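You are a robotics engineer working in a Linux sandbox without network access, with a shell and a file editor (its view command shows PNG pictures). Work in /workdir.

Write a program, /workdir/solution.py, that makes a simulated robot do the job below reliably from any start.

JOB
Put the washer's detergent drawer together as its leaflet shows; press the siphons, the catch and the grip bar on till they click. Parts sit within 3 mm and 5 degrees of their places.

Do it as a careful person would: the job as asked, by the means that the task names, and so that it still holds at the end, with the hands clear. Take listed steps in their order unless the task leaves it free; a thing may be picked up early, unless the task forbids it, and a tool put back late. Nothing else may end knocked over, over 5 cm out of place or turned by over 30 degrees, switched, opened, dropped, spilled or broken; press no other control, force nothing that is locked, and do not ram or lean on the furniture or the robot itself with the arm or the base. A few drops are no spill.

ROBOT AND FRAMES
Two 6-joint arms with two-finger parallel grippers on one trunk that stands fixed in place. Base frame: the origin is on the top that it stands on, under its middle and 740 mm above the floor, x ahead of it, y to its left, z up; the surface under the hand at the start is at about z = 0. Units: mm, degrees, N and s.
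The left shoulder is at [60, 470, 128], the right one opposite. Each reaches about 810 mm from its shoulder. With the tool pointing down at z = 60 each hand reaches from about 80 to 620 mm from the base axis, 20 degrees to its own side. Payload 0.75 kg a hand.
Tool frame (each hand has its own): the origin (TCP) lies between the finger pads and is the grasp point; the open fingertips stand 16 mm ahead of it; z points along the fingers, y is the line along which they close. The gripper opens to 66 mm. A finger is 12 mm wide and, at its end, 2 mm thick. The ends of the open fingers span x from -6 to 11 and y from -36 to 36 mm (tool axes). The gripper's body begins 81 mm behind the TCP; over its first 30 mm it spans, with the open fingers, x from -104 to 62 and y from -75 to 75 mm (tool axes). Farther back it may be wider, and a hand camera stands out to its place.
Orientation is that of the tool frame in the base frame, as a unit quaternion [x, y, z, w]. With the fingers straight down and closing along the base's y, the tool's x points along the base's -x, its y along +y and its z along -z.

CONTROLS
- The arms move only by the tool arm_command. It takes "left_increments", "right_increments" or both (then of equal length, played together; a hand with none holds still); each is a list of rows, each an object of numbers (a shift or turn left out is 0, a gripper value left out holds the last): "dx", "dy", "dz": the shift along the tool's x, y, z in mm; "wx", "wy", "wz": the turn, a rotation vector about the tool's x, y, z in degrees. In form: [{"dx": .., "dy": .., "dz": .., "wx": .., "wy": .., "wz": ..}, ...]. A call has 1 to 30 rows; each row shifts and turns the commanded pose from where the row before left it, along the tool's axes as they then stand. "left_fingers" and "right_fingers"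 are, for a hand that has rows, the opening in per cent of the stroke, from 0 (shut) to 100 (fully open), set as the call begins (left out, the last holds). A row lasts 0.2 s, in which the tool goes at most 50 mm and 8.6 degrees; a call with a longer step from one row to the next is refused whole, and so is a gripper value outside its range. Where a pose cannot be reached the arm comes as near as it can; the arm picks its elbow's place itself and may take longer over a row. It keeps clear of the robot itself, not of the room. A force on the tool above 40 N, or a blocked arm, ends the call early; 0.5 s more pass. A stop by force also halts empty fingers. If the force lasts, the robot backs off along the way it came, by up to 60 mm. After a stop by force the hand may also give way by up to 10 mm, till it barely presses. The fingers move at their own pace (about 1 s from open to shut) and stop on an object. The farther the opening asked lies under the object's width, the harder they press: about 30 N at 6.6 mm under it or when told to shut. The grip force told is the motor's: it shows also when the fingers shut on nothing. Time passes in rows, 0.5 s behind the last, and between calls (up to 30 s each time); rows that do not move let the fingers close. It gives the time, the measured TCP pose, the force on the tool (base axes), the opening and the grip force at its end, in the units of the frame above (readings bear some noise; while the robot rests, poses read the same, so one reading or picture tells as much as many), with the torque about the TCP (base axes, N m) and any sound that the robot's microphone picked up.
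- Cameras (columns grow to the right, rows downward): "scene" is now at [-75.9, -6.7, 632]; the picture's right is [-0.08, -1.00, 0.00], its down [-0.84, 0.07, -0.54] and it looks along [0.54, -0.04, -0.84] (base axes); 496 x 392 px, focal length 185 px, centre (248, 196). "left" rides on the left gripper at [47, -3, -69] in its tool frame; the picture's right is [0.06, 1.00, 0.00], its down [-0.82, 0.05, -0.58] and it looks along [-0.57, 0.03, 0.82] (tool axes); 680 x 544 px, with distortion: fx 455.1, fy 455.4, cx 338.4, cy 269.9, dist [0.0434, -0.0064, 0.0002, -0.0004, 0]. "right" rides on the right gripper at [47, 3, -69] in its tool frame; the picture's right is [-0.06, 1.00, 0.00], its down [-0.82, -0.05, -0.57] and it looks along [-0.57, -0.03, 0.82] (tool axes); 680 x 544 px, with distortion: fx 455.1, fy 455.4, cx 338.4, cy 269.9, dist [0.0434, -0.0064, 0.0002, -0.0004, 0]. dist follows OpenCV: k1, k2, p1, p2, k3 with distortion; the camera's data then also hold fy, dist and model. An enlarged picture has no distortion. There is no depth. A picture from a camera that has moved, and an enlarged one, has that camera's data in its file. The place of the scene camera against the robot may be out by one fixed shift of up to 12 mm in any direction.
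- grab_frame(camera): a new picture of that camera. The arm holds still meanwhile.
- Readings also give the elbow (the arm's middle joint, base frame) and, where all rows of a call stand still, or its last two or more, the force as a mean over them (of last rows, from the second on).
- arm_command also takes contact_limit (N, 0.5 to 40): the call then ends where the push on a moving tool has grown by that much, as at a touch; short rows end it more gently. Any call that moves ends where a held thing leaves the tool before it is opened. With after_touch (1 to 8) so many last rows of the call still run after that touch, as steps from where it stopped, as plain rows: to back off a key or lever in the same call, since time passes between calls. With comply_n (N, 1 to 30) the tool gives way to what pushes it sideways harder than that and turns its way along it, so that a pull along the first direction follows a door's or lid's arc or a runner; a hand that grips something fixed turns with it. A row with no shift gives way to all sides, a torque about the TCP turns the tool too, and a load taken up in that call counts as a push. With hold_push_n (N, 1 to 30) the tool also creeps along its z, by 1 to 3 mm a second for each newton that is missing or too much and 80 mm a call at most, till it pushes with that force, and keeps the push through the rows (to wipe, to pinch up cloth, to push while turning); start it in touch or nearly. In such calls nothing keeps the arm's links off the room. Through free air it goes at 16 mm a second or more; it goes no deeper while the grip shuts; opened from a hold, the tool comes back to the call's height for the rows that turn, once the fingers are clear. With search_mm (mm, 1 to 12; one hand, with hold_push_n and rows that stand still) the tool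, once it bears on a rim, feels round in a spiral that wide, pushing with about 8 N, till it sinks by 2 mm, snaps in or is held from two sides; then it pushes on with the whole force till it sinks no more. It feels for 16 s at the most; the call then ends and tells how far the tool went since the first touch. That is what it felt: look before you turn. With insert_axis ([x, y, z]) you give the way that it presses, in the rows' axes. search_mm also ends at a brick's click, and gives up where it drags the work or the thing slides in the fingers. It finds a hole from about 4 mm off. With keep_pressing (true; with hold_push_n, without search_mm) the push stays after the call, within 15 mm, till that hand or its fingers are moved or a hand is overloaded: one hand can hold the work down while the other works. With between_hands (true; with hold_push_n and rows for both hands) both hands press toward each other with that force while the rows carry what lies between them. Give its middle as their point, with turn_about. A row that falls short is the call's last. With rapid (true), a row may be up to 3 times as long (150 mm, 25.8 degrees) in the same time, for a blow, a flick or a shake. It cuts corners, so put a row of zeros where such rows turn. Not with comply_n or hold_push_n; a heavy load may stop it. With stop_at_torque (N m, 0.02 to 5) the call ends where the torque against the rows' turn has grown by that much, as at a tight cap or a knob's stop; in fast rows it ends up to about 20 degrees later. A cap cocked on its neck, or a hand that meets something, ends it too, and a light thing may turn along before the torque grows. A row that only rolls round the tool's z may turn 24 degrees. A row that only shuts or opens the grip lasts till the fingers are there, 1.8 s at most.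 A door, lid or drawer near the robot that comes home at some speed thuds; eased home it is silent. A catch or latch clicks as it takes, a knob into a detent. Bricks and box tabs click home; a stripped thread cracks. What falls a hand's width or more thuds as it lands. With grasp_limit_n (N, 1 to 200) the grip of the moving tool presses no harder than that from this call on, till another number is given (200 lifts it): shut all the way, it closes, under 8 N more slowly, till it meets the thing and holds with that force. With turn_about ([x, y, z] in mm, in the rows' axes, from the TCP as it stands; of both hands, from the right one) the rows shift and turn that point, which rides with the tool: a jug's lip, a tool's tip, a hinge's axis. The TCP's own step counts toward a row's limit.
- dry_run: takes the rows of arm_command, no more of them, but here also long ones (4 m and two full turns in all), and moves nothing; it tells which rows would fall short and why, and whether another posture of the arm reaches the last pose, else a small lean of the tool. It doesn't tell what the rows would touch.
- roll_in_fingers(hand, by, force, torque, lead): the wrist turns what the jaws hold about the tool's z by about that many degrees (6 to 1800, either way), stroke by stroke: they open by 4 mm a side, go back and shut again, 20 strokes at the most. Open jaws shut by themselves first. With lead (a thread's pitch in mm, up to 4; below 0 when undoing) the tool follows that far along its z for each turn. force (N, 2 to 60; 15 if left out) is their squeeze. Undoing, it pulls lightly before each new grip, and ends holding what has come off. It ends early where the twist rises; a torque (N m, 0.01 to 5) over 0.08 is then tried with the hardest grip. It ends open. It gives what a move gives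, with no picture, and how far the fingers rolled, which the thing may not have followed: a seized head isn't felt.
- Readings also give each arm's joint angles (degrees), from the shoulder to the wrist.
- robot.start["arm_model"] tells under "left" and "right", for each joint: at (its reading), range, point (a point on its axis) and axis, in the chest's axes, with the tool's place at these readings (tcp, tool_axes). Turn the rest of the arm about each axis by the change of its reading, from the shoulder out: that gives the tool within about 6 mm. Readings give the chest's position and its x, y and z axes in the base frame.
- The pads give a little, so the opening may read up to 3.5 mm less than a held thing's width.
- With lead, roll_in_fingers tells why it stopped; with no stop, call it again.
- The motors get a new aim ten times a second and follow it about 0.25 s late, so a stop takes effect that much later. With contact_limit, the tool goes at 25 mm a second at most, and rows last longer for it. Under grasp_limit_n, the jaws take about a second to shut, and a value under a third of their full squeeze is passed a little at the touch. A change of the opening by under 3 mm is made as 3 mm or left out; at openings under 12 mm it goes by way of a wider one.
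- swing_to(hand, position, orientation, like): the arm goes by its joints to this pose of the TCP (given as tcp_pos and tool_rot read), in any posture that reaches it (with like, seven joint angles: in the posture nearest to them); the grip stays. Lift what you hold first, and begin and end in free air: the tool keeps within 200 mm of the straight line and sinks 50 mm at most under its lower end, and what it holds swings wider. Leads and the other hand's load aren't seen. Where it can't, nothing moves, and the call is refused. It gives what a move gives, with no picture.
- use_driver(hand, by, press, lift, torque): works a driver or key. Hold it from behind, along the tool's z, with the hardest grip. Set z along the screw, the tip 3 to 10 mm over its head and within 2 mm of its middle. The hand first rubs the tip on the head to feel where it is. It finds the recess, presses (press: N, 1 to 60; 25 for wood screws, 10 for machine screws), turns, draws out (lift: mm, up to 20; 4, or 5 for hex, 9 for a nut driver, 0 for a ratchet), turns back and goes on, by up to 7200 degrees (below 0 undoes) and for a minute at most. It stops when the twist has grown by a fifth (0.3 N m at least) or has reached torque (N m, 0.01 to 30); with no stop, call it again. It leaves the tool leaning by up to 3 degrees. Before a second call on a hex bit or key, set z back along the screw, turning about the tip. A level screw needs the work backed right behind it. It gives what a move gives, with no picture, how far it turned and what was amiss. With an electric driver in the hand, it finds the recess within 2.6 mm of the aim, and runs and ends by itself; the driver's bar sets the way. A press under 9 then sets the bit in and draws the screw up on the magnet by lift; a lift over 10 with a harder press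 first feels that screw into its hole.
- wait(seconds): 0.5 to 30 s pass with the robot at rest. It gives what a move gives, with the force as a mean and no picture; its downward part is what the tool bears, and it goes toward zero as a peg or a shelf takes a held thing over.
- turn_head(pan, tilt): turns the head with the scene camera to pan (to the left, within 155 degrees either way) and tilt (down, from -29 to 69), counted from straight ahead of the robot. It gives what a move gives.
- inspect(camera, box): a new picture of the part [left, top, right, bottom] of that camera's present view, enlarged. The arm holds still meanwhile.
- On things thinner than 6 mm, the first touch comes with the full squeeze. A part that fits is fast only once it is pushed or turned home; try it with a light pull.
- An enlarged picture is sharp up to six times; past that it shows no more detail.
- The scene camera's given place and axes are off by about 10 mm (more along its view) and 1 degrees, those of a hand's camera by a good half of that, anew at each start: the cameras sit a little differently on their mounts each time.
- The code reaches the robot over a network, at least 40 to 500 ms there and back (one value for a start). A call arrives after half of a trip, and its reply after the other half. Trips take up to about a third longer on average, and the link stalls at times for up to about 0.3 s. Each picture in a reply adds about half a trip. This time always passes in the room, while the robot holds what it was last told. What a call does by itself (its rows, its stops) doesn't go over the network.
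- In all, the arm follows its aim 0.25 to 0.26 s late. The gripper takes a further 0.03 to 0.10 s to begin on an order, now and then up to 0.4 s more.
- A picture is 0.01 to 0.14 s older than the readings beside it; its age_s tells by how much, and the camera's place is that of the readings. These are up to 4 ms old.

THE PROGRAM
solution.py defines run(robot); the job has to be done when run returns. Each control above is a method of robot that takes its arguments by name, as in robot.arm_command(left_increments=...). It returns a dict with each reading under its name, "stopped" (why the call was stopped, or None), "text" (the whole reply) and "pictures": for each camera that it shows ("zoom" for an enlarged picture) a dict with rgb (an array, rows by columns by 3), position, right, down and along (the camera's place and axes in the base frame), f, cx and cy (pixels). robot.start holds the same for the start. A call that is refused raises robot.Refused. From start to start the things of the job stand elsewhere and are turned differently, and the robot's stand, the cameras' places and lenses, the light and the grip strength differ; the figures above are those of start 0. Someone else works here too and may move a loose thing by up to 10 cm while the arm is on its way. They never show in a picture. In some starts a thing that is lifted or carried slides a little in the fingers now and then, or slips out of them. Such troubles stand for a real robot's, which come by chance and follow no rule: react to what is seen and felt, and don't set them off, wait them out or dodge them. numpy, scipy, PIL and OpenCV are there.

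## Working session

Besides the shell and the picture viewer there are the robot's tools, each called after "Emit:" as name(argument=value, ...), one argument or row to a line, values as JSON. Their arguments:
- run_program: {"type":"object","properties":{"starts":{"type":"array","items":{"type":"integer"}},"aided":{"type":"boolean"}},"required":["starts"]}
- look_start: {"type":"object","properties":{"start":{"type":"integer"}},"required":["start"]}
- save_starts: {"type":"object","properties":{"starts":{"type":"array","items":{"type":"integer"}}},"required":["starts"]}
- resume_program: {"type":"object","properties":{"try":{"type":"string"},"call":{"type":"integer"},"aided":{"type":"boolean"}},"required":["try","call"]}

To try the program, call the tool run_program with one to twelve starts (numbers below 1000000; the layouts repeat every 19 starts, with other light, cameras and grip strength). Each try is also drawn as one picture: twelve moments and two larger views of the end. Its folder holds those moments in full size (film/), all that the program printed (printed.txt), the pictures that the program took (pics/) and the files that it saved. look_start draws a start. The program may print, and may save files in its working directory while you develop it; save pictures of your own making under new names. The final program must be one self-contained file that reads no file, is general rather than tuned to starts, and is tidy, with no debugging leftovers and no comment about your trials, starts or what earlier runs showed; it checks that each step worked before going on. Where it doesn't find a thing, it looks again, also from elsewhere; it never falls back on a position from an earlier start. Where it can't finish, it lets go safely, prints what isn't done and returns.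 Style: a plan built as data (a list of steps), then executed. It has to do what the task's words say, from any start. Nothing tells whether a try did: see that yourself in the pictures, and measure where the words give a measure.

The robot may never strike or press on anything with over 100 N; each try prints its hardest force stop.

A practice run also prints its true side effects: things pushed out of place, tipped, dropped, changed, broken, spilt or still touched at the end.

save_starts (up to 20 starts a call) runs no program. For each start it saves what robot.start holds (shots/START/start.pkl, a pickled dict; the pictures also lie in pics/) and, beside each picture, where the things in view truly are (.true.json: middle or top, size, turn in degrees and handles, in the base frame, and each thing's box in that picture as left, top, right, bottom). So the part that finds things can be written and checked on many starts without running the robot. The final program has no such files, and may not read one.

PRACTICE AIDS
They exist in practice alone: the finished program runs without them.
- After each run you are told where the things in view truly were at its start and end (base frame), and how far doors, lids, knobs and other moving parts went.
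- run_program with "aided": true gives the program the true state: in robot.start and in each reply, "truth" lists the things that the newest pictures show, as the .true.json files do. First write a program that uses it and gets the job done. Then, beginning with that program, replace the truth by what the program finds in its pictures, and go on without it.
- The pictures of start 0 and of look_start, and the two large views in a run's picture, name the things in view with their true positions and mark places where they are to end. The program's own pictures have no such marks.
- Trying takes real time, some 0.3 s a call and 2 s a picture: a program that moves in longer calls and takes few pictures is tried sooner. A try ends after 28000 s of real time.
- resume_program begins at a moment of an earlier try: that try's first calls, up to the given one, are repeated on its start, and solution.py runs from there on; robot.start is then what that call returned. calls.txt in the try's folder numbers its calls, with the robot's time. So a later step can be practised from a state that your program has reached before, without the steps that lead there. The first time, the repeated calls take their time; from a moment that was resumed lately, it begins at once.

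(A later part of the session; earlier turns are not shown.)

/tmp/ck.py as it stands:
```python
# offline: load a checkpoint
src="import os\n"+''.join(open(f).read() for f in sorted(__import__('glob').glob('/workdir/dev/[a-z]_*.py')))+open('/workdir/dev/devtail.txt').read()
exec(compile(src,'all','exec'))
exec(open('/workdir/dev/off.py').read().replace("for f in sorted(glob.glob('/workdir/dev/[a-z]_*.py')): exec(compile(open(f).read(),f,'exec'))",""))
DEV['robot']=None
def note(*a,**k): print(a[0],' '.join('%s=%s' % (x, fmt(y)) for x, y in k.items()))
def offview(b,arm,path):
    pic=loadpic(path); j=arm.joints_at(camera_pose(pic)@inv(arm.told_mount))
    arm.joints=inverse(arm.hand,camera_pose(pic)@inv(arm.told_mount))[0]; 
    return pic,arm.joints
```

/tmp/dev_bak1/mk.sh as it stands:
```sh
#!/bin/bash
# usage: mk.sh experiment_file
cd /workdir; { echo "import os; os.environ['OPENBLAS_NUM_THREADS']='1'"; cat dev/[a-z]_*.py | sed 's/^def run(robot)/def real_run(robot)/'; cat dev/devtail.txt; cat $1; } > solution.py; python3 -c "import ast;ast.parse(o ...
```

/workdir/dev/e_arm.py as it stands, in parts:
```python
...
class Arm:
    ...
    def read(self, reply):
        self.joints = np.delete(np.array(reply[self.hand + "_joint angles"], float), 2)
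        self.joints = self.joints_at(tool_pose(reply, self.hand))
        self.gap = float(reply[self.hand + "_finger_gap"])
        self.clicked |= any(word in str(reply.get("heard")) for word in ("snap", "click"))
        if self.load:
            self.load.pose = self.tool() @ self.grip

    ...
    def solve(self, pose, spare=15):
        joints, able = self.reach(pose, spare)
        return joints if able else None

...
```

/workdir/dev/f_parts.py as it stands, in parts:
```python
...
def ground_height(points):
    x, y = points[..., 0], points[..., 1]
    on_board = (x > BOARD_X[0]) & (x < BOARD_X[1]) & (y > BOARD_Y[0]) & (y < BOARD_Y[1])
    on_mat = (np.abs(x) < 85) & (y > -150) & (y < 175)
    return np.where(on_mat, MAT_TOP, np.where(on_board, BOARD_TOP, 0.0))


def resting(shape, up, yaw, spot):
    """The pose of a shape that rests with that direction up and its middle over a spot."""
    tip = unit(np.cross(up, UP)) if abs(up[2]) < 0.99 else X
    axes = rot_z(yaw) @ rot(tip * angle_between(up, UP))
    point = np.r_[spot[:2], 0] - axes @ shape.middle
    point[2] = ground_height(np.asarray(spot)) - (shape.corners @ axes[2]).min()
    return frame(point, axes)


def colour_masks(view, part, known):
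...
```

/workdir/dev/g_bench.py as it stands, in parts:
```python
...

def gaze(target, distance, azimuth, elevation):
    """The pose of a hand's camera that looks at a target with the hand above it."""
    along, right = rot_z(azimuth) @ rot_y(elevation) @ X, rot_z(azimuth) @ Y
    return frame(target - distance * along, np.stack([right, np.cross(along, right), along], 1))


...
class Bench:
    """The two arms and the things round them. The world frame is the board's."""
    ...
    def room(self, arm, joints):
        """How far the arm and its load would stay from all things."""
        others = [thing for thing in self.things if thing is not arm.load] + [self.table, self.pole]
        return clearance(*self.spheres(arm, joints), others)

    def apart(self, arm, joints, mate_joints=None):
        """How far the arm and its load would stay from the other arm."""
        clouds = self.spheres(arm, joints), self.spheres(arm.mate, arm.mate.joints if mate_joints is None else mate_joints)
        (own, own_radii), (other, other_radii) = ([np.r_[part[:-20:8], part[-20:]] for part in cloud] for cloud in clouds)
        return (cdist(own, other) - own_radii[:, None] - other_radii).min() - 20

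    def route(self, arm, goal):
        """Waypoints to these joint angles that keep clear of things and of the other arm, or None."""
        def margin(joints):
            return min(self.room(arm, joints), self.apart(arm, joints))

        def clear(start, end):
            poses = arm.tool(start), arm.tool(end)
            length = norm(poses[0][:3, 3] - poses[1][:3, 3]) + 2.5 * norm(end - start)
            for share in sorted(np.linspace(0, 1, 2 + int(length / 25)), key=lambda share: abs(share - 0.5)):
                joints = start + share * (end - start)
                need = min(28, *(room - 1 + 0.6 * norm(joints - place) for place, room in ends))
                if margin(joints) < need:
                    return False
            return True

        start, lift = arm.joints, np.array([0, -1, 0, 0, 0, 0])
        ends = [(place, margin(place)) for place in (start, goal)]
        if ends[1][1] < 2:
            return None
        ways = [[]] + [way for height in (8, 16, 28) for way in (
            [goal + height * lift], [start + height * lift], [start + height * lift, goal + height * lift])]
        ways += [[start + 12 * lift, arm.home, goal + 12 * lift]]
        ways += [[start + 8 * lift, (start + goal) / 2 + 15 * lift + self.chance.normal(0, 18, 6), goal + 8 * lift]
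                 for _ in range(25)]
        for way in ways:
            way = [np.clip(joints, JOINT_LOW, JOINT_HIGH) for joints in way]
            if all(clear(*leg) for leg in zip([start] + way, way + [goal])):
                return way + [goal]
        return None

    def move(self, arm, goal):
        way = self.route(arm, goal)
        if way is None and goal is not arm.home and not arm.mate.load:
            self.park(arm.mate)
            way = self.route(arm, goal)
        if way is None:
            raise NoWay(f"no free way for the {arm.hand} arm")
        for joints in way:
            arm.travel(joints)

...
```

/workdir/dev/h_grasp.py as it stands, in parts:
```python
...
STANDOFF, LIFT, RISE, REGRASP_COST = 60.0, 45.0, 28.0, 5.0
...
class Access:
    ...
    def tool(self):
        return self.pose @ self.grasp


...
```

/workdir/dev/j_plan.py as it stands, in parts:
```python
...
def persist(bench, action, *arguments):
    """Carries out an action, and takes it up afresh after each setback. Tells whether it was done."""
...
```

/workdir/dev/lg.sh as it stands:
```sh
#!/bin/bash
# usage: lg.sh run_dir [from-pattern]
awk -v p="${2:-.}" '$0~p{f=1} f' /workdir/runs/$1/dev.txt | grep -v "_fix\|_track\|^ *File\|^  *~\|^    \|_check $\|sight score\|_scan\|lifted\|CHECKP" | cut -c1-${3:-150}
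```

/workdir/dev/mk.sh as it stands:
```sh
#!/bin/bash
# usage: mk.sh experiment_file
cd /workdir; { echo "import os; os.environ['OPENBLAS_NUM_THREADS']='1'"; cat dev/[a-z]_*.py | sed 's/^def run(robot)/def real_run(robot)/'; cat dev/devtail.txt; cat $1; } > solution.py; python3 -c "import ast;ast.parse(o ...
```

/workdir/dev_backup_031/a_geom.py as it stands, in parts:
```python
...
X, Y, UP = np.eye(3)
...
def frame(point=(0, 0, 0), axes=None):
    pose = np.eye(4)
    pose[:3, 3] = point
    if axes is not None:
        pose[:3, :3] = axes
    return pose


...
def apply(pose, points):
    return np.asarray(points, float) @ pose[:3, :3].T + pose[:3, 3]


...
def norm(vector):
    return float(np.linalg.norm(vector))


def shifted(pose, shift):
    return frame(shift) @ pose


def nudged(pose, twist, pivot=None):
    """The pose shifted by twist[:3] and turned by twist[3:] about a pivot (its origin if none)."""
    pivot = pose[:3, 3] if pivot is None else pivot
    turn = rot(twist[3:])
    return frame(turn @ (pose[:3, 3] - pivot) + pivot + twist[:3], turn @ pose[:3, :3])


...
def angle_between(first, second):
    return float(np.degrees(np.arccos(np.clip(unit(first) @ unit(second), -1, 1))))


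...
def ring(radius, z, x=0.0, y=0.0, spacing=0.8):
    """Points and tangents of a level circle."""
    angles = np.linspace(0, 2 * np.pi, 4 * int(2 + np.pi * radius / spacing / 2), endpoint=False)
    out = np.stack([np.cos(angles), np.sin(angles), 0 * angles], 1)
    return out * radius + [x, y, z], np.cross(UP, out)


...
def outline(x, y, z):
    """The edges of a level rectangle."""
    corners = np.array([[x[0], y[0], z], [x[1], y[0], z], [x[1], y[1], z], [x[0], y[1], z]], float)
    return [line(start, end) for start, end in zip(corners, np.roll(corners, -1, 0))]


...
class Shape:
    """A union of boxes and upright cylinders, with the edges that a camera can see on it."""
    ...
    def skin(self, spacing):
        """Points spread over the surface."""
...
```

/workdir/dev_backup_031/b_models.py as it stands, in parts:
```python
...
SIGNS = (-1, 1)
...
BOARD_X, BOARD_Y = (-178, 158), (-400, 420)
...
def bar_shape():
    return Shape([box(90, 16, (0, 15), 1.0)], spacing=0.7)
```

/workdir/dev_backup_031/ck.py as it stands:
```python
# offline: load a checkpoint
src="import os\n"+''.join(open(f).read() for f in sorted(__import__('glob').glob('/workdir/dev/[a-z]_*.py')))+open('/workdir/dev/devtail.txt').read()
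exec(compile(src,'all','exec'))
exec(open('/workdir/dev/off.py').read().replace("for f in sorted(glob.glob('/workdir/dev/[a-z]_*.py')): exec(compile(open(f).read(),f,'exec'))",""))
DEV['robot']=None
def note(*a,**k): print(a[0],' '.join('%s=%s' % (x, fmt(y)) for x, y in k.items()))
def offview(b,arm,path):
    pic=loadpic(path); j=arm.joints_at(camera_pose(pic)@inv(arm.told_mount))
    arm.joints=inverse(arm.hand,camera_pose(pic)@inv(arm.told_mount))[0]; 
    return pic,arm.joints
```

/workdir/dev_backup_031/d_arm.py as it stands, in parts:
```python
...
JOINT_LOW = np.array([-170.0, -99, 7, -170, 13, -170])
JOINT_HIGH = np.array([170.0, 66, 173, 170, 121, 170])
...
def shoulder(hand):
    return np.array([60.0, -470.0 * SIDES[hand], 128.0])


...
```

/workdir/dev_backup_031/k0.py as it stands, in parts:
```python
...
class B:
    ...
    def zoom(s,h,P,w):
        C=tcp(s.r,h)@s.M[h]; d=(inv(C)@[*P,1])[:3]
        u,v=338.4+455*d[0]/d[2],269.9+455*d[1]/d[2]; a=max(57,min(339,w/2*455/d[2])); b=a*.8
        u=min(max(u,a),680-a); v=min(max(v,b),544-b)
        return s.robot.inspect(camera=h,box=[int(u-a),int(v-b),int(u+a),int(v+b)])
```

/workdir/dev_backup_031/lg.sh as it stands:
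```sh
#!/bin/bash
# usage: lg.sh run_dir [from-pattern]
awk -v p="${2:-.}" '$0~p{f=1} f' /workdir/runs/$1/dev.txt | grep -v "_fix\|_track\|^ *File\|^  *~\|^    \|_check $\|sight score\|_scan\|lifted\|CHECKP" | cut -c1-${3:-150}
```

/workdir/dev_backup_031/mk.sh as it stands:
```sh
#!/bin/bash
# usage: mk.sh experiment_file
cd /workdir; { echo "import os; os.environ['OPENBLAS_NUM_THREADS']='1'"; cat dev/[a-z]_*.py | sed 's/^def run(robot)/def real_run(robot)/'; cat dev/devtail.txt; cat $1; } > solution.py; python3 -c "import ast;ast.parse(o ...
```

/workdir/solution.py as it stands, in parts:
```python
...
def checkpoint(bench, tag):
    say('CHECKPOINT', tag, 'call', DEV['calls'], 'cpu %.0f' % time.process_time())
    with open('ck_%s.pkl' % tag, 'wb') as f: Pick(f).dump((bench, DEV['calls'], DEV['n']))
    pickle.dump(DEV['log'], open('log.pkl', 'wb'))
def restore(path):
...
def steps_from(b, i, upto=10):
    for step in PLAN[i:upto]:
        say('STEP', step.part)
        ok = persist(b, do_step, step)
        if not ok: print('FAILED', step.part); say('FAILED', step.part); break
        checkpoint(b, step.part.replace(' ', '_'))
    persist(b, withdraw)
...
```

View /tmp/m.png

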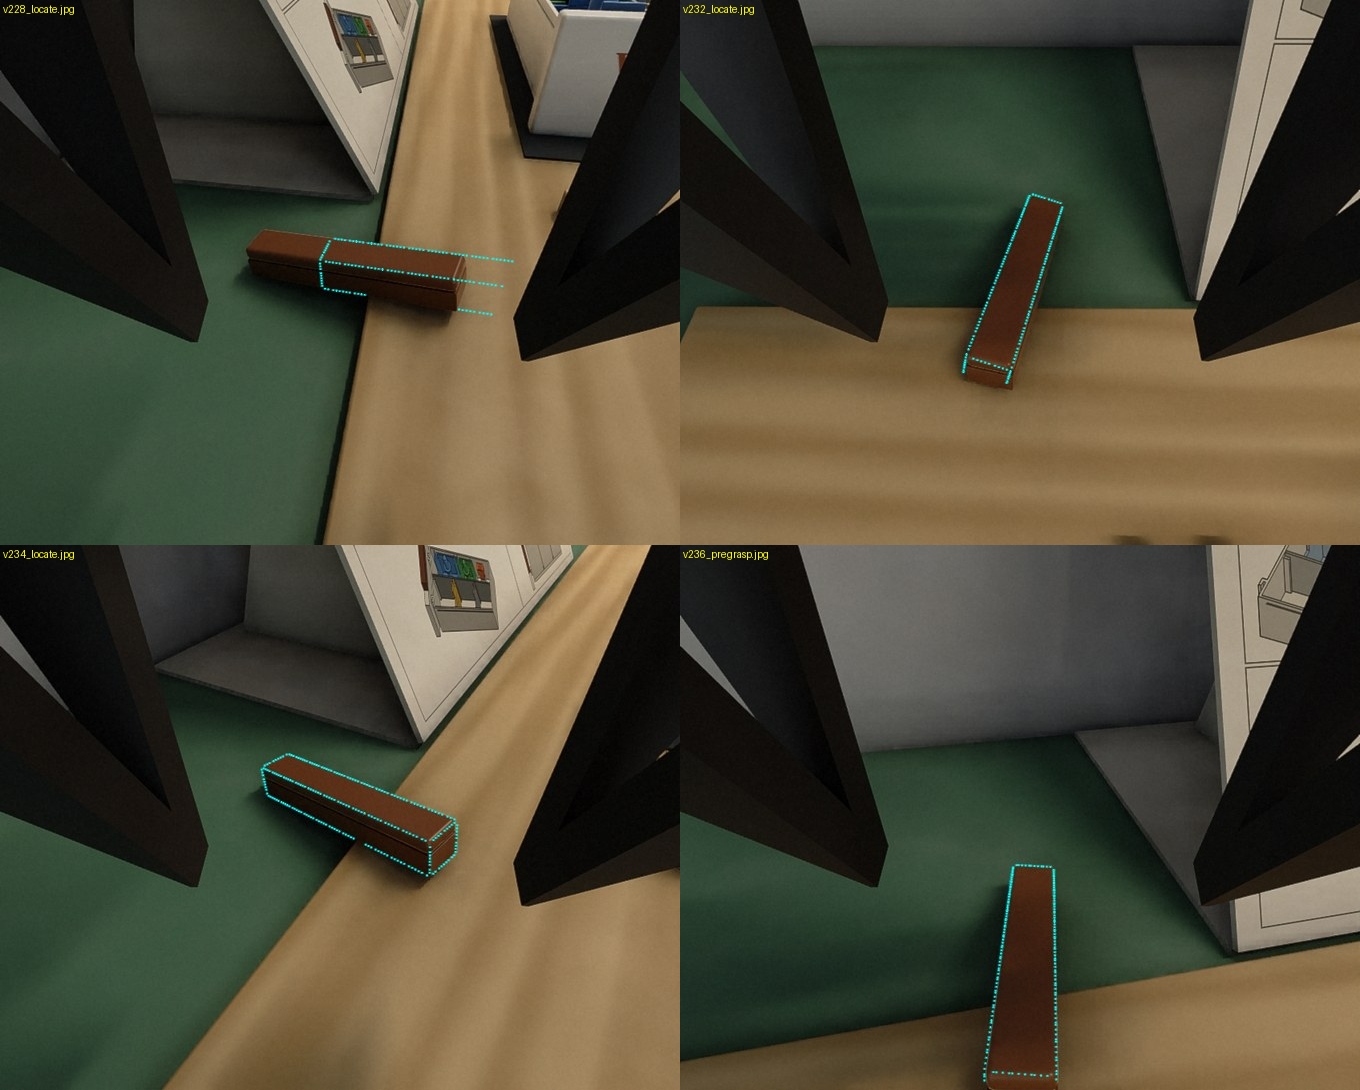

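```bash
cd /workdir; python3 - <<'EOF'
def sub(path, old, new, count=1):
    s = open(path).read()
    assert old in s, (path, old)
    open(path, 'w').write(s.replace(old, new, count))
G='dev/g_bench.py'
s=open(G).read()
a=s.index("    def route(self"); b=s.index("    def move(self")
s=s[:a]+'''    def route(self, arm, goal):
        """Waypoints to these joint angles that keep clear of things and of the other arm, or None."""
        def margin(joints):
            return min(self.room(arm, joints), self.apart(arm, joints))

        @cache
        def clear(start, end, wanted):
            start, end = np.array(start), np.array(end)
            length = norm(arm.tool(start)[:3, 3] - arm.tool(end)[:3, 3]) + 2.5 * norm(end - start)
            for share in sorted(np.linspace(0, 1, 2 + int(length / wanted)), key=lambda share: abs(share - 0.5)):
                joints = start + share * (end - start)
                if margin(joints) < min(wanted, *(room - 1 + wanted / 45 * norm(joints - end_) for end_, room in ends)):
                    return False
            return True

        start = arm.joints
        ends = [(place, margin(place)) for place in (start, goal)]
        if ends[1][1] < 2:
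            return None
        outs, ins = ([[]] + [[place + escape] for escape in ESCAPES] for place in (start, goal))
        ways = sorted((out + in_ for out in outs for in_ in ins),
                      key=lambda way: np.linalg.norm(np.diff([start, *way, goal], axis=0), axis=1).sum() + 4 * len(way))
        detours = [arm.home] + [(start + goal) / 2 + ESCAPES[1] + self.chance.normal(0, 18, 6) for _ in range(30)]
        ways += [outs[self.chance.integers(1, len(outs))] + [detour] + ins[1] for detour in detours]
        for wanted, way in itertools.product((28, 12), ways):
            way = [np.clip(joints, JOINT_LOW, JOINT_HIGH) for joints in way]
            if all(clear(tuple(a), tuple(b), wanted) for a, b in zip([start] + way, way + [goal])):
                return way + [goal]
        return None

'''+s[b:]
s=s.replace('''

def gaze(''','''# Changes of the joints that take a hand up, or up and in toward its shoulder.
ESCAPES = np.array([(0, shoulder_, elbow, 0, wrist, 0) for shoulder_, elbow, wrist in (
    (-8, 0, 0), (-16, 0, 0), (-28, 0, 0), (-12, 10, 2), (-24, 16, 8))], float)


def gaze(''',1)
open(G,'w').write(s)
sub('dev/f_parts.py', '''    """The pose of a shape that rests with that direction up and its middle over a spot."""''', '''    """The pose of a shape that rests with that direction up and its middle over a spot, tilted if one
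    end of it lies on the board's edge."""''')
sub('dev/f_parts.py', """    return frame(point, axes)

""", """    points = apply(frame(point, axes), shape.skin(6))
    depths = ground_height(points) - points[:, 2]
    if depths.max() < 3:
        return frame(point, axes)
    inward = -np.sign(spot[1]) * Y if BOARD_X[0] < spot[0] < BOARD_X[1] else -np.sign(spot[0]) * X
    pivot = min(points[points[:, 2] < points[:, 2].min() + 1], key=lambda foot: foot @ inward)
    slope = min(0.3, (depths / np.maximum((points - pivot) @ inward, 1)).max())
    return nudged(frame(point, axes), np.r_[0, 0, 0, np.degrees(slope) * np.cross(inward, UP)], pivot)

""")
EOF
cat > /tmp/d.py <<'EOF'
exec(open('/workdir/dev/ck.py').read())
b=restore(sorted(glob.glob('/workdir/runs/033_start1/ck_held_grip_bar*'))[0])
arm=b.arms[0]; way=b.errand
goal=arm.solve(shifted(way.tool,(8+RISE)*UP),0)
t=time.time(); print(b.route(arm,goal), time.time()-t)
P=b.parts
for n,up,yaw,spot in (('grip bar',UP,-14,(166,291)),('softener cup',UP,-83,(166,-363)),('bleach cup',UP,88,(-36,-413)),('softener cup',UP,130,(176,-291))):
    p=resting(P[n].shape,up,yaw,np.array(spot,float)); print(n,apply(p,P[n].shape.middle),angle_between(p[:3,2],UP))
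EOF
python3 /tmp/d.py; python3 - <<'EOF'
import cv2
im=cv2.imread('/workdir/runs/033_start1/v234_locate.jpg'); 
import glob
f=sorted(glob.glob('/workdir/runs/033_start1/pics/*zoom.png'))
print(f[-8:])
EOF
```

```text
[array([19.69, 14.31, 95.78, -2.58, 51.65, 11.4 ]), array([ 53.35,   3.91,  97.86, -27.26,  57.71,  70.36]), array([ 53.35,  11.91,  97.86, -27.26,  57.71,  70.36])] 0.26281189918518066
grip bar [167.85 291.    14.88] 9.447908486888444
softener cup [ 171.93 -363.     37.08] 10.101882758219935
bleach cup [ -36.   -419.82   35.15] 11.943900631454827
softener cup [ 180.5  -291.     36.22] 7.782569900119169
['/workdir/runs/033_start1/pics/551_zoom.png', '/workdir/runs/033_start1/pics/552_zoom.png', '/workdir/runs/033_start1/pics/555_zoom.png', '/workdir/runs/033_start1/pics/557_zoom.png', '/workdir/runs/033_start1/pics/559_zoom.png', '/workdir/runs/033_start1/pics/561_zoom.png', '/workdir/runs/033_start1/pics/564_zoom.png', '/workdir/runs/033_start1/pics/571_zoom.png']
```

```bash
cd /workdir; python3 - <<'EOF'
import cv2, numpy as np
ims=[]
for n,box in (('555',(220,190,500,350)),('564',(220,190,500,350))):
    im=cv2.imread(f'/workdir/runs/033_start1/pics/{n}_zoom.png')[::-1,::-1]
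    c=im[box[1]:box[3],box[0]:box[2]].astype(np.float32)
    c=np.clip((c/255)**0.6*300,0,255).astype(np.uint8)
    ims.append(cv2.resize(c,None,fx=4,fy=4,interpolation=cv2.INTER_CUBIC))
cv2.imwrite('/tmp/m.png',np.vstack(ims))
EOF
```

```text
(no output)
```

View /tmp/m.png

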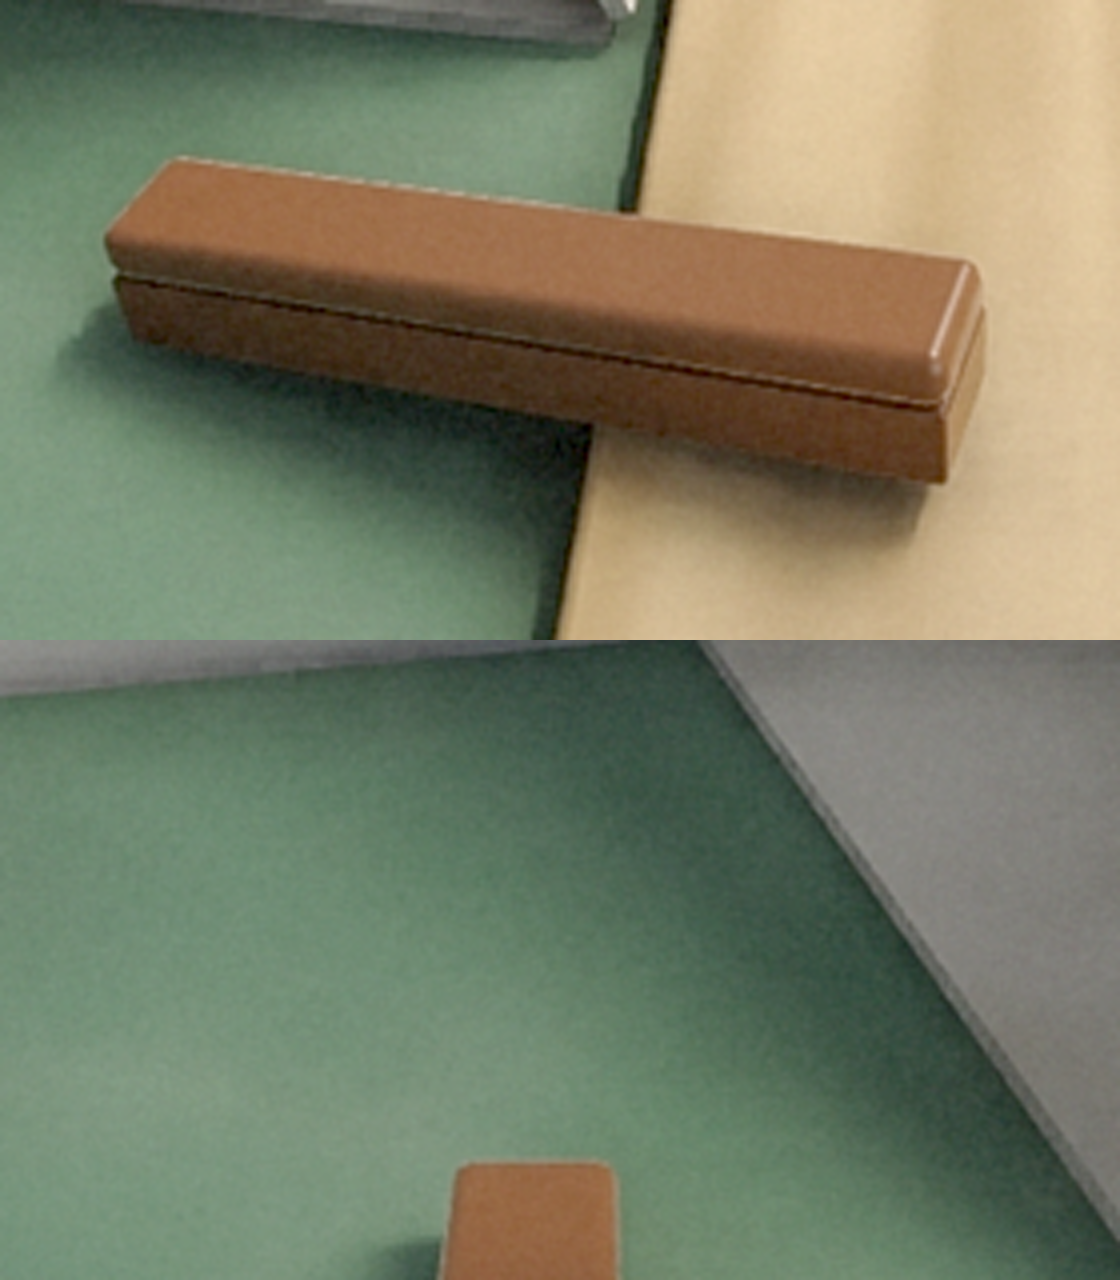

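```bash
cd /workdir; python3 - <<'EOF'
s=open('dev/b_models.py').read()
s=s.replace("""    return Shape([box(90, 16, (0, 15), 1.0)], spacing=0.7)""","""    marks = outline((-45.01, 45.01), (-8.01, 8.01), 9.2) + [ring(3.4, -0.01, 30 * side) for side in SIGNS]
    return Shape([box(90, 16, (0, 9), 0.1), box(90, 16, (9, 15), 1.6)], marks=marks, spacing=0.7)""")
open('dev/b_models.py','w').write(s)
EOF
cat > /tmp/full.txt <<'EOF'
def dev_run(robot):
    b = Bench(robot)
    if persist(b, Bench.survey):
        checkpoint(b, 'survey'); steps_from(b, 0)
EOF
cp /tmp/full.txt dev/full.txt; dev/mk.sh /tmp/full.txt; nohup sh -c 'for i in $(seq 1 40); do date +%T; free -m | sed -n 2p; ps -eo pcpu,rss,cmd --sort=-rss | head -4 | cut -c1-100; sleep 60; done' > /tmp/mon.txt 2>&1 &
```

```text
(no output)
```

Emit:
run_program(
  starts=[34,37,22,23,25,27],
)

```text
start 34: the program ran to its end; ended at 1119 s after 495 calls; force stops 2, the hardest at 90 N; side effects: none; picture: runs/034_start34/film.png
truly, at the start (base frame, mm): long divider middle [251.0, 0.0, 33.0], turned -90.0 degrees; short divider middle [259.0, 310.0, 40.0], turned -90.0 degrees; liquid flap middle [319.0, 310.0, 40.0], turned -90.0 degrees; softener cup middle [474.0, -230.0, 39.0], turned -90.0 degrees; bleach cup middle [351.0, -241.0, 39.0], turned 75.0 degrees; front panel middle [388.0, 466.0, 13.0], turned -103.0 degrees; softener siphon middle [427.0, -344.0, 22.0], turned -140.0 degrees; bleach siphon middle [510.0, -405.0, 16.0], turned -64.0 degrees; release catch middle [180.0, -119.0, 9.0], turned 144.0 degrees; grip bar middle [508.0, 302.0, 17.0], turned 72.0 degrees; drawer body middle [389.0, 4.0, 37.0], turned -90.0 degrees; detergent drawer board middle [379.0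, 10.0, 12.0], turned -90.0 degrees; detergent drawer leaflet middle [649.0, 10.0, 133.0], turned -90.0 degrees
truly, at the end (base frame, mm): long divider middle [392.0, 0.0, 39.0], turned -90.0 degrees; short divider middle [259.0, 310.0, 40.0], turned -90.0 degrees; liquid flap middle [360.0, 46.0, 46.0], turned 0.0 degrees; softener cup middle [474.0, -230.0, 39.0], turned -90.0 degrees; bleach cup middle [351.0, -241.0, 39.0], turned 75.0 degrees; front panel middle [388.0, 466.0, 13.0], turned -103.0 degrees; softener siphon middle [427.0, -344.0, 22.0], turned -140.0 degrees; bleach siphon middle [510.0, -405.0, 16.0], turned -65.0 degrees; release catch middle [180.0, -119.0, 9.0], turned 144.0 degrees; grip bar middle [508.0, 302.0, 17.0], turned 72.0 degrees; new impeller middle [239.0, -770.0, 13.0], turned -90.0 degrees
Setback: the short divider is nowhere to be seen.
Setback: the left arm was stopped in row 4 (left hand): the force on the tool passed its limit at 90 N (the readings are from after the stop); the commanded pose is now the measured one.
Setback: the left arm was stopped in row 15 (left hand): the force on the tool passed its limit at 40 N (the readings are from after the stop); the commanded pose is now the measured one.
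Setback: the way is out of the left arm's reach.
Setback: the way is out of the left arm's reach.
Setback: the way is out of the left arm's reach.
FAILED short divider

start 37: the program ran to its end; ended at 1259 s after 580 calls; force stops 0; side effects: none; picture: runs/034_start37/film.png
truly, at the start (base frame, mm): long divider middle [251.0, 0.0, 33.0], turned -90.0 degrees; short divider middle [259.0, 310.0, 40.0], turned -90.0 degrees; liquid flap middle [319.0, 310.0, 40.0], turned -90.0 degrees; softener cup middle [507.0, -408.0, 38.0], turned -39.0 degrees; bleach cup middle [485.0, -226.0, 39.0], turned -130.0 degrees; front panel middle [595.0, 320.0, 11.0], turned -102.0 degrees; softener siphon middle [403.0, -250.0, 22.0], turned -120.0 degrees; bleach siphon middle [368.0, -341.0, 22.0], turned -95.0 degrees; release catch middle [158.0, -36.0, 9.0], turned 49.0 degrees; grip bar middle [372.0, 352.0, 17.0], turned 19.0 degrees; drawer body middle [389.0, 4.0, 37.0], turned -90.0 degrees; detergent drawer board middle [379.0, 10.0, 12.0], turned -90.0 degrees; detergent drawer leaflet middle [649.0, 10.0, 133.0], turned -90.0 degrees
truly, at the end (base frame, mm): long divider middle [391.0, -2.0, 39.0], turned -90.0 degrees; liquid flap middle [360.0, 44.0, 46.0], turned 0.0 degrees; softener cup middle [424.0, 66.0, 45.0], turned 90.0 degrees; bleach cup middle [425.0, -14.0, 45.0], turned -90.0 degrees; front panel middle [389.0, 140.0, 48.0], turned -90.0 degrees; softener siphon middle [424.0, 66.0, 50.0], turned -70.0 degrees; bleach siphon middle [425.0, -14.0, 50.0], turned -104.0 degrees; release catch middle [424.0, -87.0, 60.0], turned 91.0 degrees; grip bar middle [389.0, 143.0, 85.0], turned 90.0 degrees

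start 22: the program ran to its end; ended at 1418 s after 550 calls; force stops 0; side effects: none; picture: runs/034_start22/film.png
truly, at the start (base frame, mm): long divider middle [251.0, -50.0, 33.0], turned -90.0 degrees; short divider middle [259.0, 260.0, 40.0], turned -90.0 degrees; liquid flap middle [319.0, 260.0, 40.0], turned -90.0 degrees; softener cup middle [507.0, -341.0, 39.0], turned 90.0 degrees; bleach cup middle [390.0, -324.0, 39.0], turned 177.0 degrees; front panel middle [422.0, 219.0, 46.0], turned 160.0 degrees; softener siphon middle [399.0, -467.0, 16.0], turned -101.0 degrees; bleach siphon middle [353.0, -420.0, 22.0], turned 27.0 degrees; release catch middle [210.0, 36.0, 18.0], turned 35.0 degrees; grip bar middle [389.0, 355.0, 17.0], turned -161.0 degrees; drawer body middle [389.0, -47.0, 37.0], turned -90.0 degrees; detergent drawer board middle [379.0, -40.0, 12.0], turned -90.0 degrees; detergent drawer leaflet middle [649.0, -40.0, 133.0], turned -90.0 degrees
truly, at the end (base frame, mm): long divider middle [393.0, -54.0, 39.0], turned -90.0 degrees; short divider middle [362.0, -99.0, 46.0], turned 180.0 degrees; liquid flap middle [361.0, -8.0, 46.0], turned 0.0 degrees; softener cup middle [426.0, 15.0, 45.0], turned 90.0 degrees; bleach cup middle [426.0, -65.0, 45.0], turned -90.0 degrees; front panel middle [391.0, 88.0, 48.0], turned -90.0 degrees; softener siphon middle [426.0, 15.0, 50.0], turned -117.0 degrees; bleach siphon middle [426.0, -65.0, 50.0], turned -123.0 degrees; release catch middle [426.0, -138.0, 60.0], turned 90.0 degrees; grip bar middle [391.0, 92.0, 85.0], turned -90.0 degrees

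start 23: the program ran to its end; ended at 1283 s after 581 calls; force stops 0; side effects: none; picture: runs/034_start23/film.png
truly, at the start (base frame, mm): long divider middle [251.0, 0.0, 33.0], turned -90.0 degrees; short divider middle [259.0, 310.0, 40.0], turned -90.0 degrees; liquid flap middle [319.0, 310.0, 40.0], turned -90.0 degrees; softener cup middle [559.0, -272.0, 37.0], turned -114.0 degrees; bleach cup middle [383.0, -258.0, 39.0], turned 91.0 degrees; front panel middle [518.0, 249.0, 46.0], turned 1.0 degrees; softener siphon middle [345.0, -418.0, 13.0], turned -142.0 degrees; bleach siphon middle [598.0, -374.0, 13.0], turned 153.0 degrees; release catch middle [180.0, -120.0, 13.0], turned -114.0 degrees; grip bar middle [408.0, 299.0, 17.0], turned 21.0 degrees; drawer body middle [389.0, 4.0, 37.0], turned -90.0 degrees; detergent drawer board middle [379.0, 10.0, 12.0], turned -90.0 degrees; detergent drawer leaflet middle [649.0, 10.0, 133.0], turned -90.0 degrees
truly, at the end (base frame, mm): long divider middle [393.0, -7.0, 39.0], turned -89.0 degrees; short divider middle [362.0, -53.0, 46.0], turned 0.0 degrees; liquid flap middle [362.0, 38.0, 46.0], turned 1.0 degrees; softener cup middle [427.0, 61.0, 45.0], turned -89.0 degrees; bleach cup middle [426.0, -19.0, 45.0], turned -90.0 degrees; front panel middle [390.0, 134.0, 48.0], turned -89.0 degrees; softener siphon middle [427.0, 61.0, 50.0], turned -139.0 degrees; bleach siphon middle [426.0, -19.0, 50.0], turned 26.0 degrees; release catch middle [427.0, -92.0, 60.0], turned -89.0 degrees; grip bar middle [390.0, 138.0, 85.0], turned 90.0 degrees; new impeller middle [239.0, -770.0, 13.0], turned -90.0 degrees

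start 25: the program ran to its end; ended at 1271 s after 583 calls; force stops 0; side effects: none; picture: runs/034_start25/film.png
truly, at the start (base frame, mm): long divider middle [251.0, 0.0, 33.0], turned -90.0 degrees; short divider middle [259.0, 310.0, 40.0], turned -90.0 degrees; liquid flap middle [319.0, 310.0, 40.0], turned -90.0 degrees; softener cup middle [517.0, -398.0, 39.0], turned -12.0 degrees; bleach cup middle [347.0, -252.0, 39.0], turned 175.0 degrees; front panel middle [490.0, 330.0, 46.0], turned 80.0 degrees; softener siphon middle [437.0, -375.0, 22.0], turned 171.0 degrees; bleach siphon middle [538.0, -239.0, 22.0], turned 162.0 degrees; drawer body middle [389.0, 4.0, 37.0], turned -90.0 degrees; detergent drawer board middle [379.0, 10.0, 12.0], turned -90.0 degrees; detergent drawer leaflet middle [649.0, 10.0, 133.0], turned -90.0 degrees
truly, at the end (base frame, mm): long divider middle [393.0, 0.0, 39.0], turned -89.0 degrees; short divider middle [362.0, -45.0, 46.0], turned 1.0 degrees; liquid flap middle [361.0, 45.0, 46.0], turned 1.0 degrees; softener cup middle [424.0, 69.0, 45.0], turned -89.0 degrees; bleach cup middle [425.0, -12.0, 45.0], turned 91.0 degrees; front panel middle [389.0, 142.0, 48.0], turned -90.0 degrees; softener siphon middle [424.0, 69.0, 50.0], turned -98.0 degrees; grip bar middle [389.0, 145.0, 85.0], turned 90.0 degrees; new impeller middle [239.0, -770.0, 13.0], turned -90.0 degrees

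start 27: the program ran to its end; ended at 1898 s after 792 calls; force stops 0; side effects: none; picture: runs/034_start27/film.png
truly, at the start (base frame, mm): long divider middle [201.0, 0.0, 33.0], turned -90.0 degrees; short divider middle [209.0, 310.0, 40.0], turned -90.0 degrees; liquid flap middle [269.0, 310.0, 40.0], turned -90.0 degrees; softener cup middle [424.0, -230.0, 39.0], turned -90.0 degrees; bleach cup middle [298.0, -271.0, 39.0], turned 79.0 degrees; front panel middle [486.0, 294.0, 46.0], turned 86.0 degrees; softener siphon middle [376.0, -360.0, 22.0], turned -146.0 degrees; bleach siphon middle [312.0, -412.0, 16.0], turned -108.0 degrees; release catch middle [121.0, -36.0, 9.0], turned -38.0 degrees; grip bar middle [343.0, 315.0, 17.0], turned 36.0 degrees; drawer body middle [339.0, 4.0, 37.0], turned -90.0 degrees; detergent drawer board middle [329.0, 10.0, 12.0], turned -90.0 degrees; detergent drawer leaflet middle [599.0, 10.0, 133.0], turned -90.0 degrees
truly, at the end (base frame, mm): long divider middle [343.0, -1.0, 39.0], turned -90.0 degrees; short divider middle [311.0, -46.0, 46.0], turned -1.0 degrees; liquid flap middle [311.0, 45.0, 46.0], turned 179.0 degrees; softener cup middle [377.0, 68.0, 45.0], turned -90.0 degrees; bleach cup middle [376.0, -12.0, 45.0], turned 90.0 degrees; front panel middle [341.0, 141.0, 48.0], turned -90.0 degrees; softener siphon middle [377.0, 68.0, 50.0], turned -57.0 degrees; bleach siphon middle [376.0, -12.0, 50.0], turned -102.0 degrees; release catch middle [376.0, -85.0, 60.0], turned 90.0 degrees; grip bar middle [341.0, 145.0, 85.0], turned -90.0 degrees
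Setback: the grip bar can't be made out.
Setback: the grip bar can't be made out.
Setback: the grip bar can't be made out.
Setback: the grip bar can't be made out.
```

```bash
cd /workdir; sed -n '1,6p;61,66p;121,126p' /tmp/mon.txt; dev/lg.sh 034_start34 "STEP short" 200 | head -60; grep -n "scan" runs/034_start34/dev.txt | wc -l
```

```text
15:09:37
Mem:            3984         363        3385          13         461        3620
%CPU   RSS CMD
 0.3 13920 /process_api --firecracker-init --addr 0.0.0.0:2024 --max-ws-buffer-size 32768 --block-lo
 0.0  5100 bash /dev/fd/3
15:19:37
Mem:            3984        1058        2220          13         943        2926
%CPU   RSS CMD
15:29:38
Mem:            3984         815        2590          13         818        3169
%CPU   RSS CMD
[134 317s] STEP short divider
[136 322s] v071_locate score=0.68 moved=[-167.3 259.0 -38.1 -35.8 85.8 37.0] at=[-297.3 569.0 1.94] tilt=90.82
[139 332s] v073_locate score=0.65 moved=[114.7 -348.1 8.7 -15.8 -6.4 159.9] at=[-182.7 220.9 10.6] tilt=102.40
[141 341s] v075_locate score=0.20 moved=[0.00 0.00 0.00 0.00 0.00 0.00] at=[-182.7 220.9 10.6] tilt=102.40
[216 502s] v117_locate score=0.49 moved=[183.0 153.3 -31.7 -1.91 92.1 0.42] at=[118.1 129.7 10.5] tilt=90.00
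[272 625s] v149_locate score=0.06 moved=[-2.76 1.22 -0.25 1.00 -0.55 4.60] at=[-162.7 -600.0 0.33] tilt=101.00
[339 765s] SETBACK why=the short divider is nowhere to be seen
[378 863s] v209_locate score=0.20 moved=[0.00 -0.00 -0.00 0.00 0.00 0.00] at=[-129.9 310.4 39.0] tilt=0.25
[379 865s] STOPPED stopped in row 4 (left hand): the force on the tool passed its limit at 90 N (the readings are from after the stop); the commanded pose is now the measured one
[380 867s] SETBACK why=the left arm was stopped in row 4 (left hand): the force on the tool passed its limit at 90 N (the readings are from after the stop); the commanded pose is now the measured one
[420 964s] v241_locate score=0.78 moved=[0.85 -0.42 0.99 -1.96 -2.61 0.20] at=[-128.8 309.6 41.0] tilt=3.49
[424 976s] v243_locate score=0.50 moved=[-180.8 152.6 -10.9 -1.38 5.2 -20.7] at=[-309.6 462.1 30.0] tilt=4.69
[443 1016s] v253_locate score=0.54 moved=[-110.1 -200.4 -9.4 -1.29 -0.29 -40.5] at=[-239.6 109.7 30.1] tilt=0.56
[456 1051s] STOPPED stopped in row 15 (left hand): the force on the tool passed its limit at 40 N (the readings are from after the stop); the commanded pose is now the measured one
[457 1052s] SETBACK why=the left arm was stopped in row 15 (left hand): the force on the tool passed its limit at 40 N (the readings are from after the stop); the commanded pose is now the measured on
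[460 1061s] v261_locate score=0.20 moved=[-0.60 -0.19 0.09 0.24 -0.06 1.23] at=[-322.5 270.5 1.26] tilt=96.35
[465 1072s] v265_locate score=0.69 moved=[-0.19 0.18 -0.31 0.73 0.63 0.09] at=[-130.7 310.5 40.1] tilt=0.97
[468 1075s] v267_locate score=0.69 moved=[0.31 -0.37 -0.41 -0.59 -0.46 -0.06] at=[-130.3 310.1 39.7] tilt=0.38
[468 1075s] plan part=short divider hand=left final=True leans=(39.92 40.00) width=3 joints=[72.8 44.2 61.1 -42.7 66.3 -89.7]
[472 1082s] v269_pregrasp score=0.70 all=0.74 colour=0.87 n=58 moved=[0.23 -0.06 -0.27 -0.04 -0.05 -0.07] arm=[0.58 0.38 0.05]
[473 1086s] SETBACK why=the way is out of the left arm's reach
[476 1090s] v271_locate score=0.68 moved=[-0.06 -0.06 -0.01 -0.13 0.01 -0.14] at=[-130.2 310.0 39.4] tilt=0.42
[479 1094s] v273_locate score=0.69 moved=[0.05 -0.13 0.17 -0.05 -0.20 0.07] at=[-130.1 309.9 39.6] tilt=0.33
[479 1094s] plan part=short divider hand=left final=True leans=(39.69 40.00) width=3 joints=[72.8 44.2 61.1 -42.7 66.3 -89.8]
[482 1098s] v275_pregrasp score=0.68 all=0.74 colour=0.85 n=58 moved=[0.13 0.33 -0.10 0.08 0.09 0.00] arm=[0.43 0.16 0.95]
[483 1101s] SETBACK why=the way is out of the left arm's reach
[486 1105s] v277_locate score=0.69 moved=[-0.01 0.07 -0.44 0.18 0.49 0.15] at=[-130.0 310.3 39.0] tilt=0.71
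[489 1109s] v279_locate score=0.69 moved=[-0.29 -0.11 0.33 0.00 -0.28 -0.02] at=[-130.3 310.2 39.4] tilt=0.43
[489 1109s] plan part=short divider hand=left final=True leans=(39.96 40.00) width=3 joints=[72.8 44.2 61.1 -42.7 66.3 -89.8]
[492 1112s] v281_pregrasp score=0.68 all=0.74 colour=0.86 n=58 moved=[0.38 0.01 -0.41 0.14 0.06 -0.15] arm=[0.36 0.60 0.97]
[493 1116s] SETBACK why=the way is out of the left arm's reach
[494 1118s] FAILED short divider
95
```

```bash
cd /workdir; dev/lg.sh 034_start27 "STEP grip" 200 | head -70
```

```text
[518 1187s] STEP grip bar
[520 1192s] v242_locate score=0.20 moved=[-1.56 -0.22 0.23 0.04 -0.04 0.19] at=[3.93 315.2 14.6] tilt=1.84
[525 1208s] v246_locate score=0.50 moved=[0.95 -0.32 1.13 -0.78 6.0 0.90] at=[40.6 371.1 18.6] tilt=1.77
[529 1217s] v250_locate score=0.85 moved=[0.63 -0.51 -0.37 -0.06 4.03 1.46] at=[41.0 372.5 15.0] tilt=2.49
[531 1223s] v252_locate score=0.65 moved=[-1.91 -0.79 1.18 -1.19 0.03 -0.96] at=[39.1 371.7 16.1] tilt=1.58
[533 1226s] v254_locate score=0.44 moved=[-0.44 -2.07 -0.73 -12.7 13.0 0.72] at=[38.7 369.6 15.4] tilt=16.61
[537 1237s] v258_locate score=0.50 moved=[0.51 -0.84 1.05 -2.69 6.4 0.43] at=[40.4 371.1 17.9] tilt=1.41
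[541 1248s] v262_locate score=0.47 moved=[0.70 -2.38 2.78 -8.4 12.7 0.44] at=[40.9 370.1 18.8] tilt=9.83
[541 1248s] SETBACK why=the grip bar can't be made out
[567 1317s] v282_locate score=0.49 moved=[0.34 -0.58 1.16 -1.39 7.1 0.96] at=[40.3 371.2 18.0] tilt=1.72
[571 1329s] v286_locate score=0.50 moved=[1.21 -0.00 0.28 -0.97 6.1 0.87] at=[40.6 371.1 18.4] tilt=1.50
[575 1340s] v290_locate score=0.50 moved=[1.20 -0.27 1.23 -0.38 5.9 0.79] at=[40.8 371.0 18.8] tilt=1.43
[579 1351s] v294_locate score=0.52 moved=[0.28 -1.06 1.45 -2.71 6.3 0.38] at=[40.3 371.1 17.9] tilt=1.38
[583 1363s] v298_locate score=0.52 moved=[0.13 -1.13 1.38 -2.99 6.7 0.42] at=[40.3 371.2 17.7] tilt=1.85
[587 1374s] v302_locate score=0.51 moved=[0.64 -0.86 1.76 -2.16 6.5 0.36] at=[40.6 371.1 18.4] tilt=1.72
[591 1385s] v306_locate score=0.49 moved=[-2.97 -0.53 -0.69 -8.5 16.2 0.16] at=[37.3 372.1 15.1] tilt=12.15
[591 1385s] SETBACK why=the grip bar can't be made out
[616 1448s] v326_locate score=0.48 moved=[0.63 0.05 -0.10 -1.01 6.4 0.96] at=[40.2 371.2 17.7] tilt=1.71
[620 1459s] v330_locate score=0.52 moved=[0.33 -0.93 1.15 -2.63 6.1 0.50] at=[40.3 371.1 17.8] tilt=1.58
[624 1470s] v334_locate score=0.52 moved=[-0.11 -1.49 0.91 -5.1 8.6 0.55] at=[40.0 370.8 17.2] tilt=4.84
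[628 1482s] v338_locate score=0.55 moved=[-2.05 0.47 -1.99 -3.42 7.8 0.54] at=[38.0 372.6 14.7] tilt=2.81
[632 1493s] v342_locate score=0.49 moved=[2.40 -3.10 4.79 -6.7 8.0 0.64] at=[42.7 369.5 20.5] tilt=5.21
[636 1504s] v346_locate score=0.49 moved=[1.11 -0.48 1.18 -1.20 6.5 0.78] at=[40.7 371.0 18.7] tilt=1.73
[640 1515s] v350_locate score=0.49 moved=[-4.56 0.85 -3.39 -6.9 13.1 0.31] at=[35.6 373.3 12.7] tilt=9.54
[640 1515s] SETBACK why=the grip bar can't be made out
[663 1571s] v370_locate score=0.50 moved=[1.12 0.12 0.42 -0.59 6.2 0.85] at=[40.6 371.1 18.5] tilt=1.79
[667 1582s] v374_locate score=0.51 moved=[0.31 -1.07 1.25 -2.80 6.6 0.42] at=[40.3 371.1 17.8] tilt=1.63
[671 1594s] v378_locate score=0.49 moved=[1.04 -0.02 0.56 -0.88 6.2 0.83] at=[40.6 371.1 18.5] tilt=1.66
[675 1605s] v382_locate score=0.51 moved=[0.32 -1.15 1.45 -2.55 6.2 0.52] at=[40.4 371.1 17.8] tilt=1.71
[679 1616s] v386_locate score=0.51 moved=[0.41 -0.48 0.91 -2.31 6.6 0.35] at=[40.3 371.2 18.0] tilt=1.83
[683 1628s] v390_locate score=0.50 moved=[-3.27 1.40 -2.63 -5.1 12.0 0.34] at=[36.6 373.2 14.3] tilt=7.84
[687 1639s] v394_locate score=0.47 moved=[0.34 -1.68 1.17 -5.9 10.8 0.96] at=[40.4 370.2 17.9] tilt=6.91
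[687 1639s] SETBACK why=the grip bar can't be made out
[712 1702s] v414_locate score=0.51 moved=[0.50 -0.56 0.59 -1.75 6.6 0.86] at=[40.3 371.2 17.8] tilt=1.59
[716 1713s] v418_locate score=0.56 moved=[-1.46 -0.71 -2.13 -5.4 7.4 0.89] at=[38.6 371.4 14.4] tilt=4.03
[720 1722s] v422_locate score=0.86 moved=[0.87 1.30 -1.46 -0.48 3.11 0.81] at=[41.3 374.1 14.0] tilt=2.72
[722 1728s] v424_locate score=0.64 moved=[-2.21 -2.44 2.20 -0.75 0.65 -0.30] at=[39.0 371.7 16.2] tilt=1.73
[724 1731s] v426_locate score=0.49 moved=[-3.63 2.46 -2.78 -4.07 9.3 -0.54] at=[35.4 374.1 13.5] tilt=8.47
[728 1740s] v430_locate score=0.86 moved=[0.74 0.96 -1.20 -1.26 4.00 0.47] at=[41.1 373.9 14.3] tilt=2.46
[730 1746s] v432_locate score=0.66 moved=[-1.88 -2.33 2.09 -0.68 0.76 -0.17] at=[39.2 371.6 16.3] tilt=1.45
[730 1746s] plan part=grip bar hand=left final=True leans=(1.45 0.17) width=16 joints=[49.2 17.0 92.1 0.30 70.7 -128.9]
[734 1763s] v434_pregrasp score=0.89 all=0.70 colour=0.93 n=86 moved=[0.81 0.27 0.10 -0.17 0.08 -0.20] arm=[-0.11 0.20 0.32]
[739 1774s] gripped gap=15.20 width=16 miss=[0.25 -0.60 -0.68 -0.11 -0.46 0.10] after=[0.49 -0.80 -0.68 -0.01 -0.52 0.26]
[747 1793s]   at miss=[-0.74 1.86 -23.0 -0.22 -0.88 -21.5] pressed=5.56 force=0.00
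[747 1793s] v437_host score=0.72 moved=[0.01 0.04 -0.08 -0.08 0.05 0.01]
[747 1793s] v438_host score=0.72 moved=[0.01 0.04 -0.08 -0.08 0.05 0.01]
[751 1798s]   at miss=[-0.47 0.27 -11.6 -0.45 0.15 -11.2] pressed=8.04 force=0.00
[754 1805s]   at miss=[0.26 0.32 -9.6 0.34 0.01 -7.3] pressed=8.43 force=7.30
[757 1813s] widetrack score=0.62 before=0.63 moved=[-0.08 -0.37 0.47 -1.23 5.9 0.21]
[757 1813s]   at miss=[0.13 0.19 -10.9 0.72 0.21 -0.63] pressed=8.77 force=9.70
[760 1820s]   at miss=[0.04 1.19 -11.2 0.73 1.23 -0.06] pressed=11.59 force=16.10
[763 1827s]   at miss=[-0.24 0.85 -11.0 0.42 0.99 -0.07] pressed=14.71 force=14.50
[766 1834s]   at miss=[-0.75 -1.15 -10.0 -0.55 1.05 -0.14] pressed=17.94 force=18.00
[769 1842s]   at miss=[-0.92 -1.01 -9.9 -0.70 0.99 -0.08] pressed=21.13 force=20.90
[772 1849s]   at miss=[-0.89 -1.11 -9.9 -0.59 0.41 0.00] pressed=20.62 force=19.00
[775 1856s]   at miss=[-1.23 -0.97 -9.7 -0.89 0.16 -0.01] pressed=20.46 force=19.40
[778 1863s]   at miss=[-0.02 0.01 -0.30 -0.01 0.01 -1.37] pressed=16.40 force=16.10
[780 1869s] SOUND heard: snap
[780 1869s] push n=9 force=(6.20 -5.30 19.60) at=[2.73 144.3 85.0] gap=15.20
[781 1871s] push n=16 force=(6.90 -5.90 27.60) at=[2.82 144.3 84.2] gap=15.50
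[789 1883s] v459_check score=0.72 off=[0.11 0.17 -0.31 -0.41 -0.01 0.04]
```

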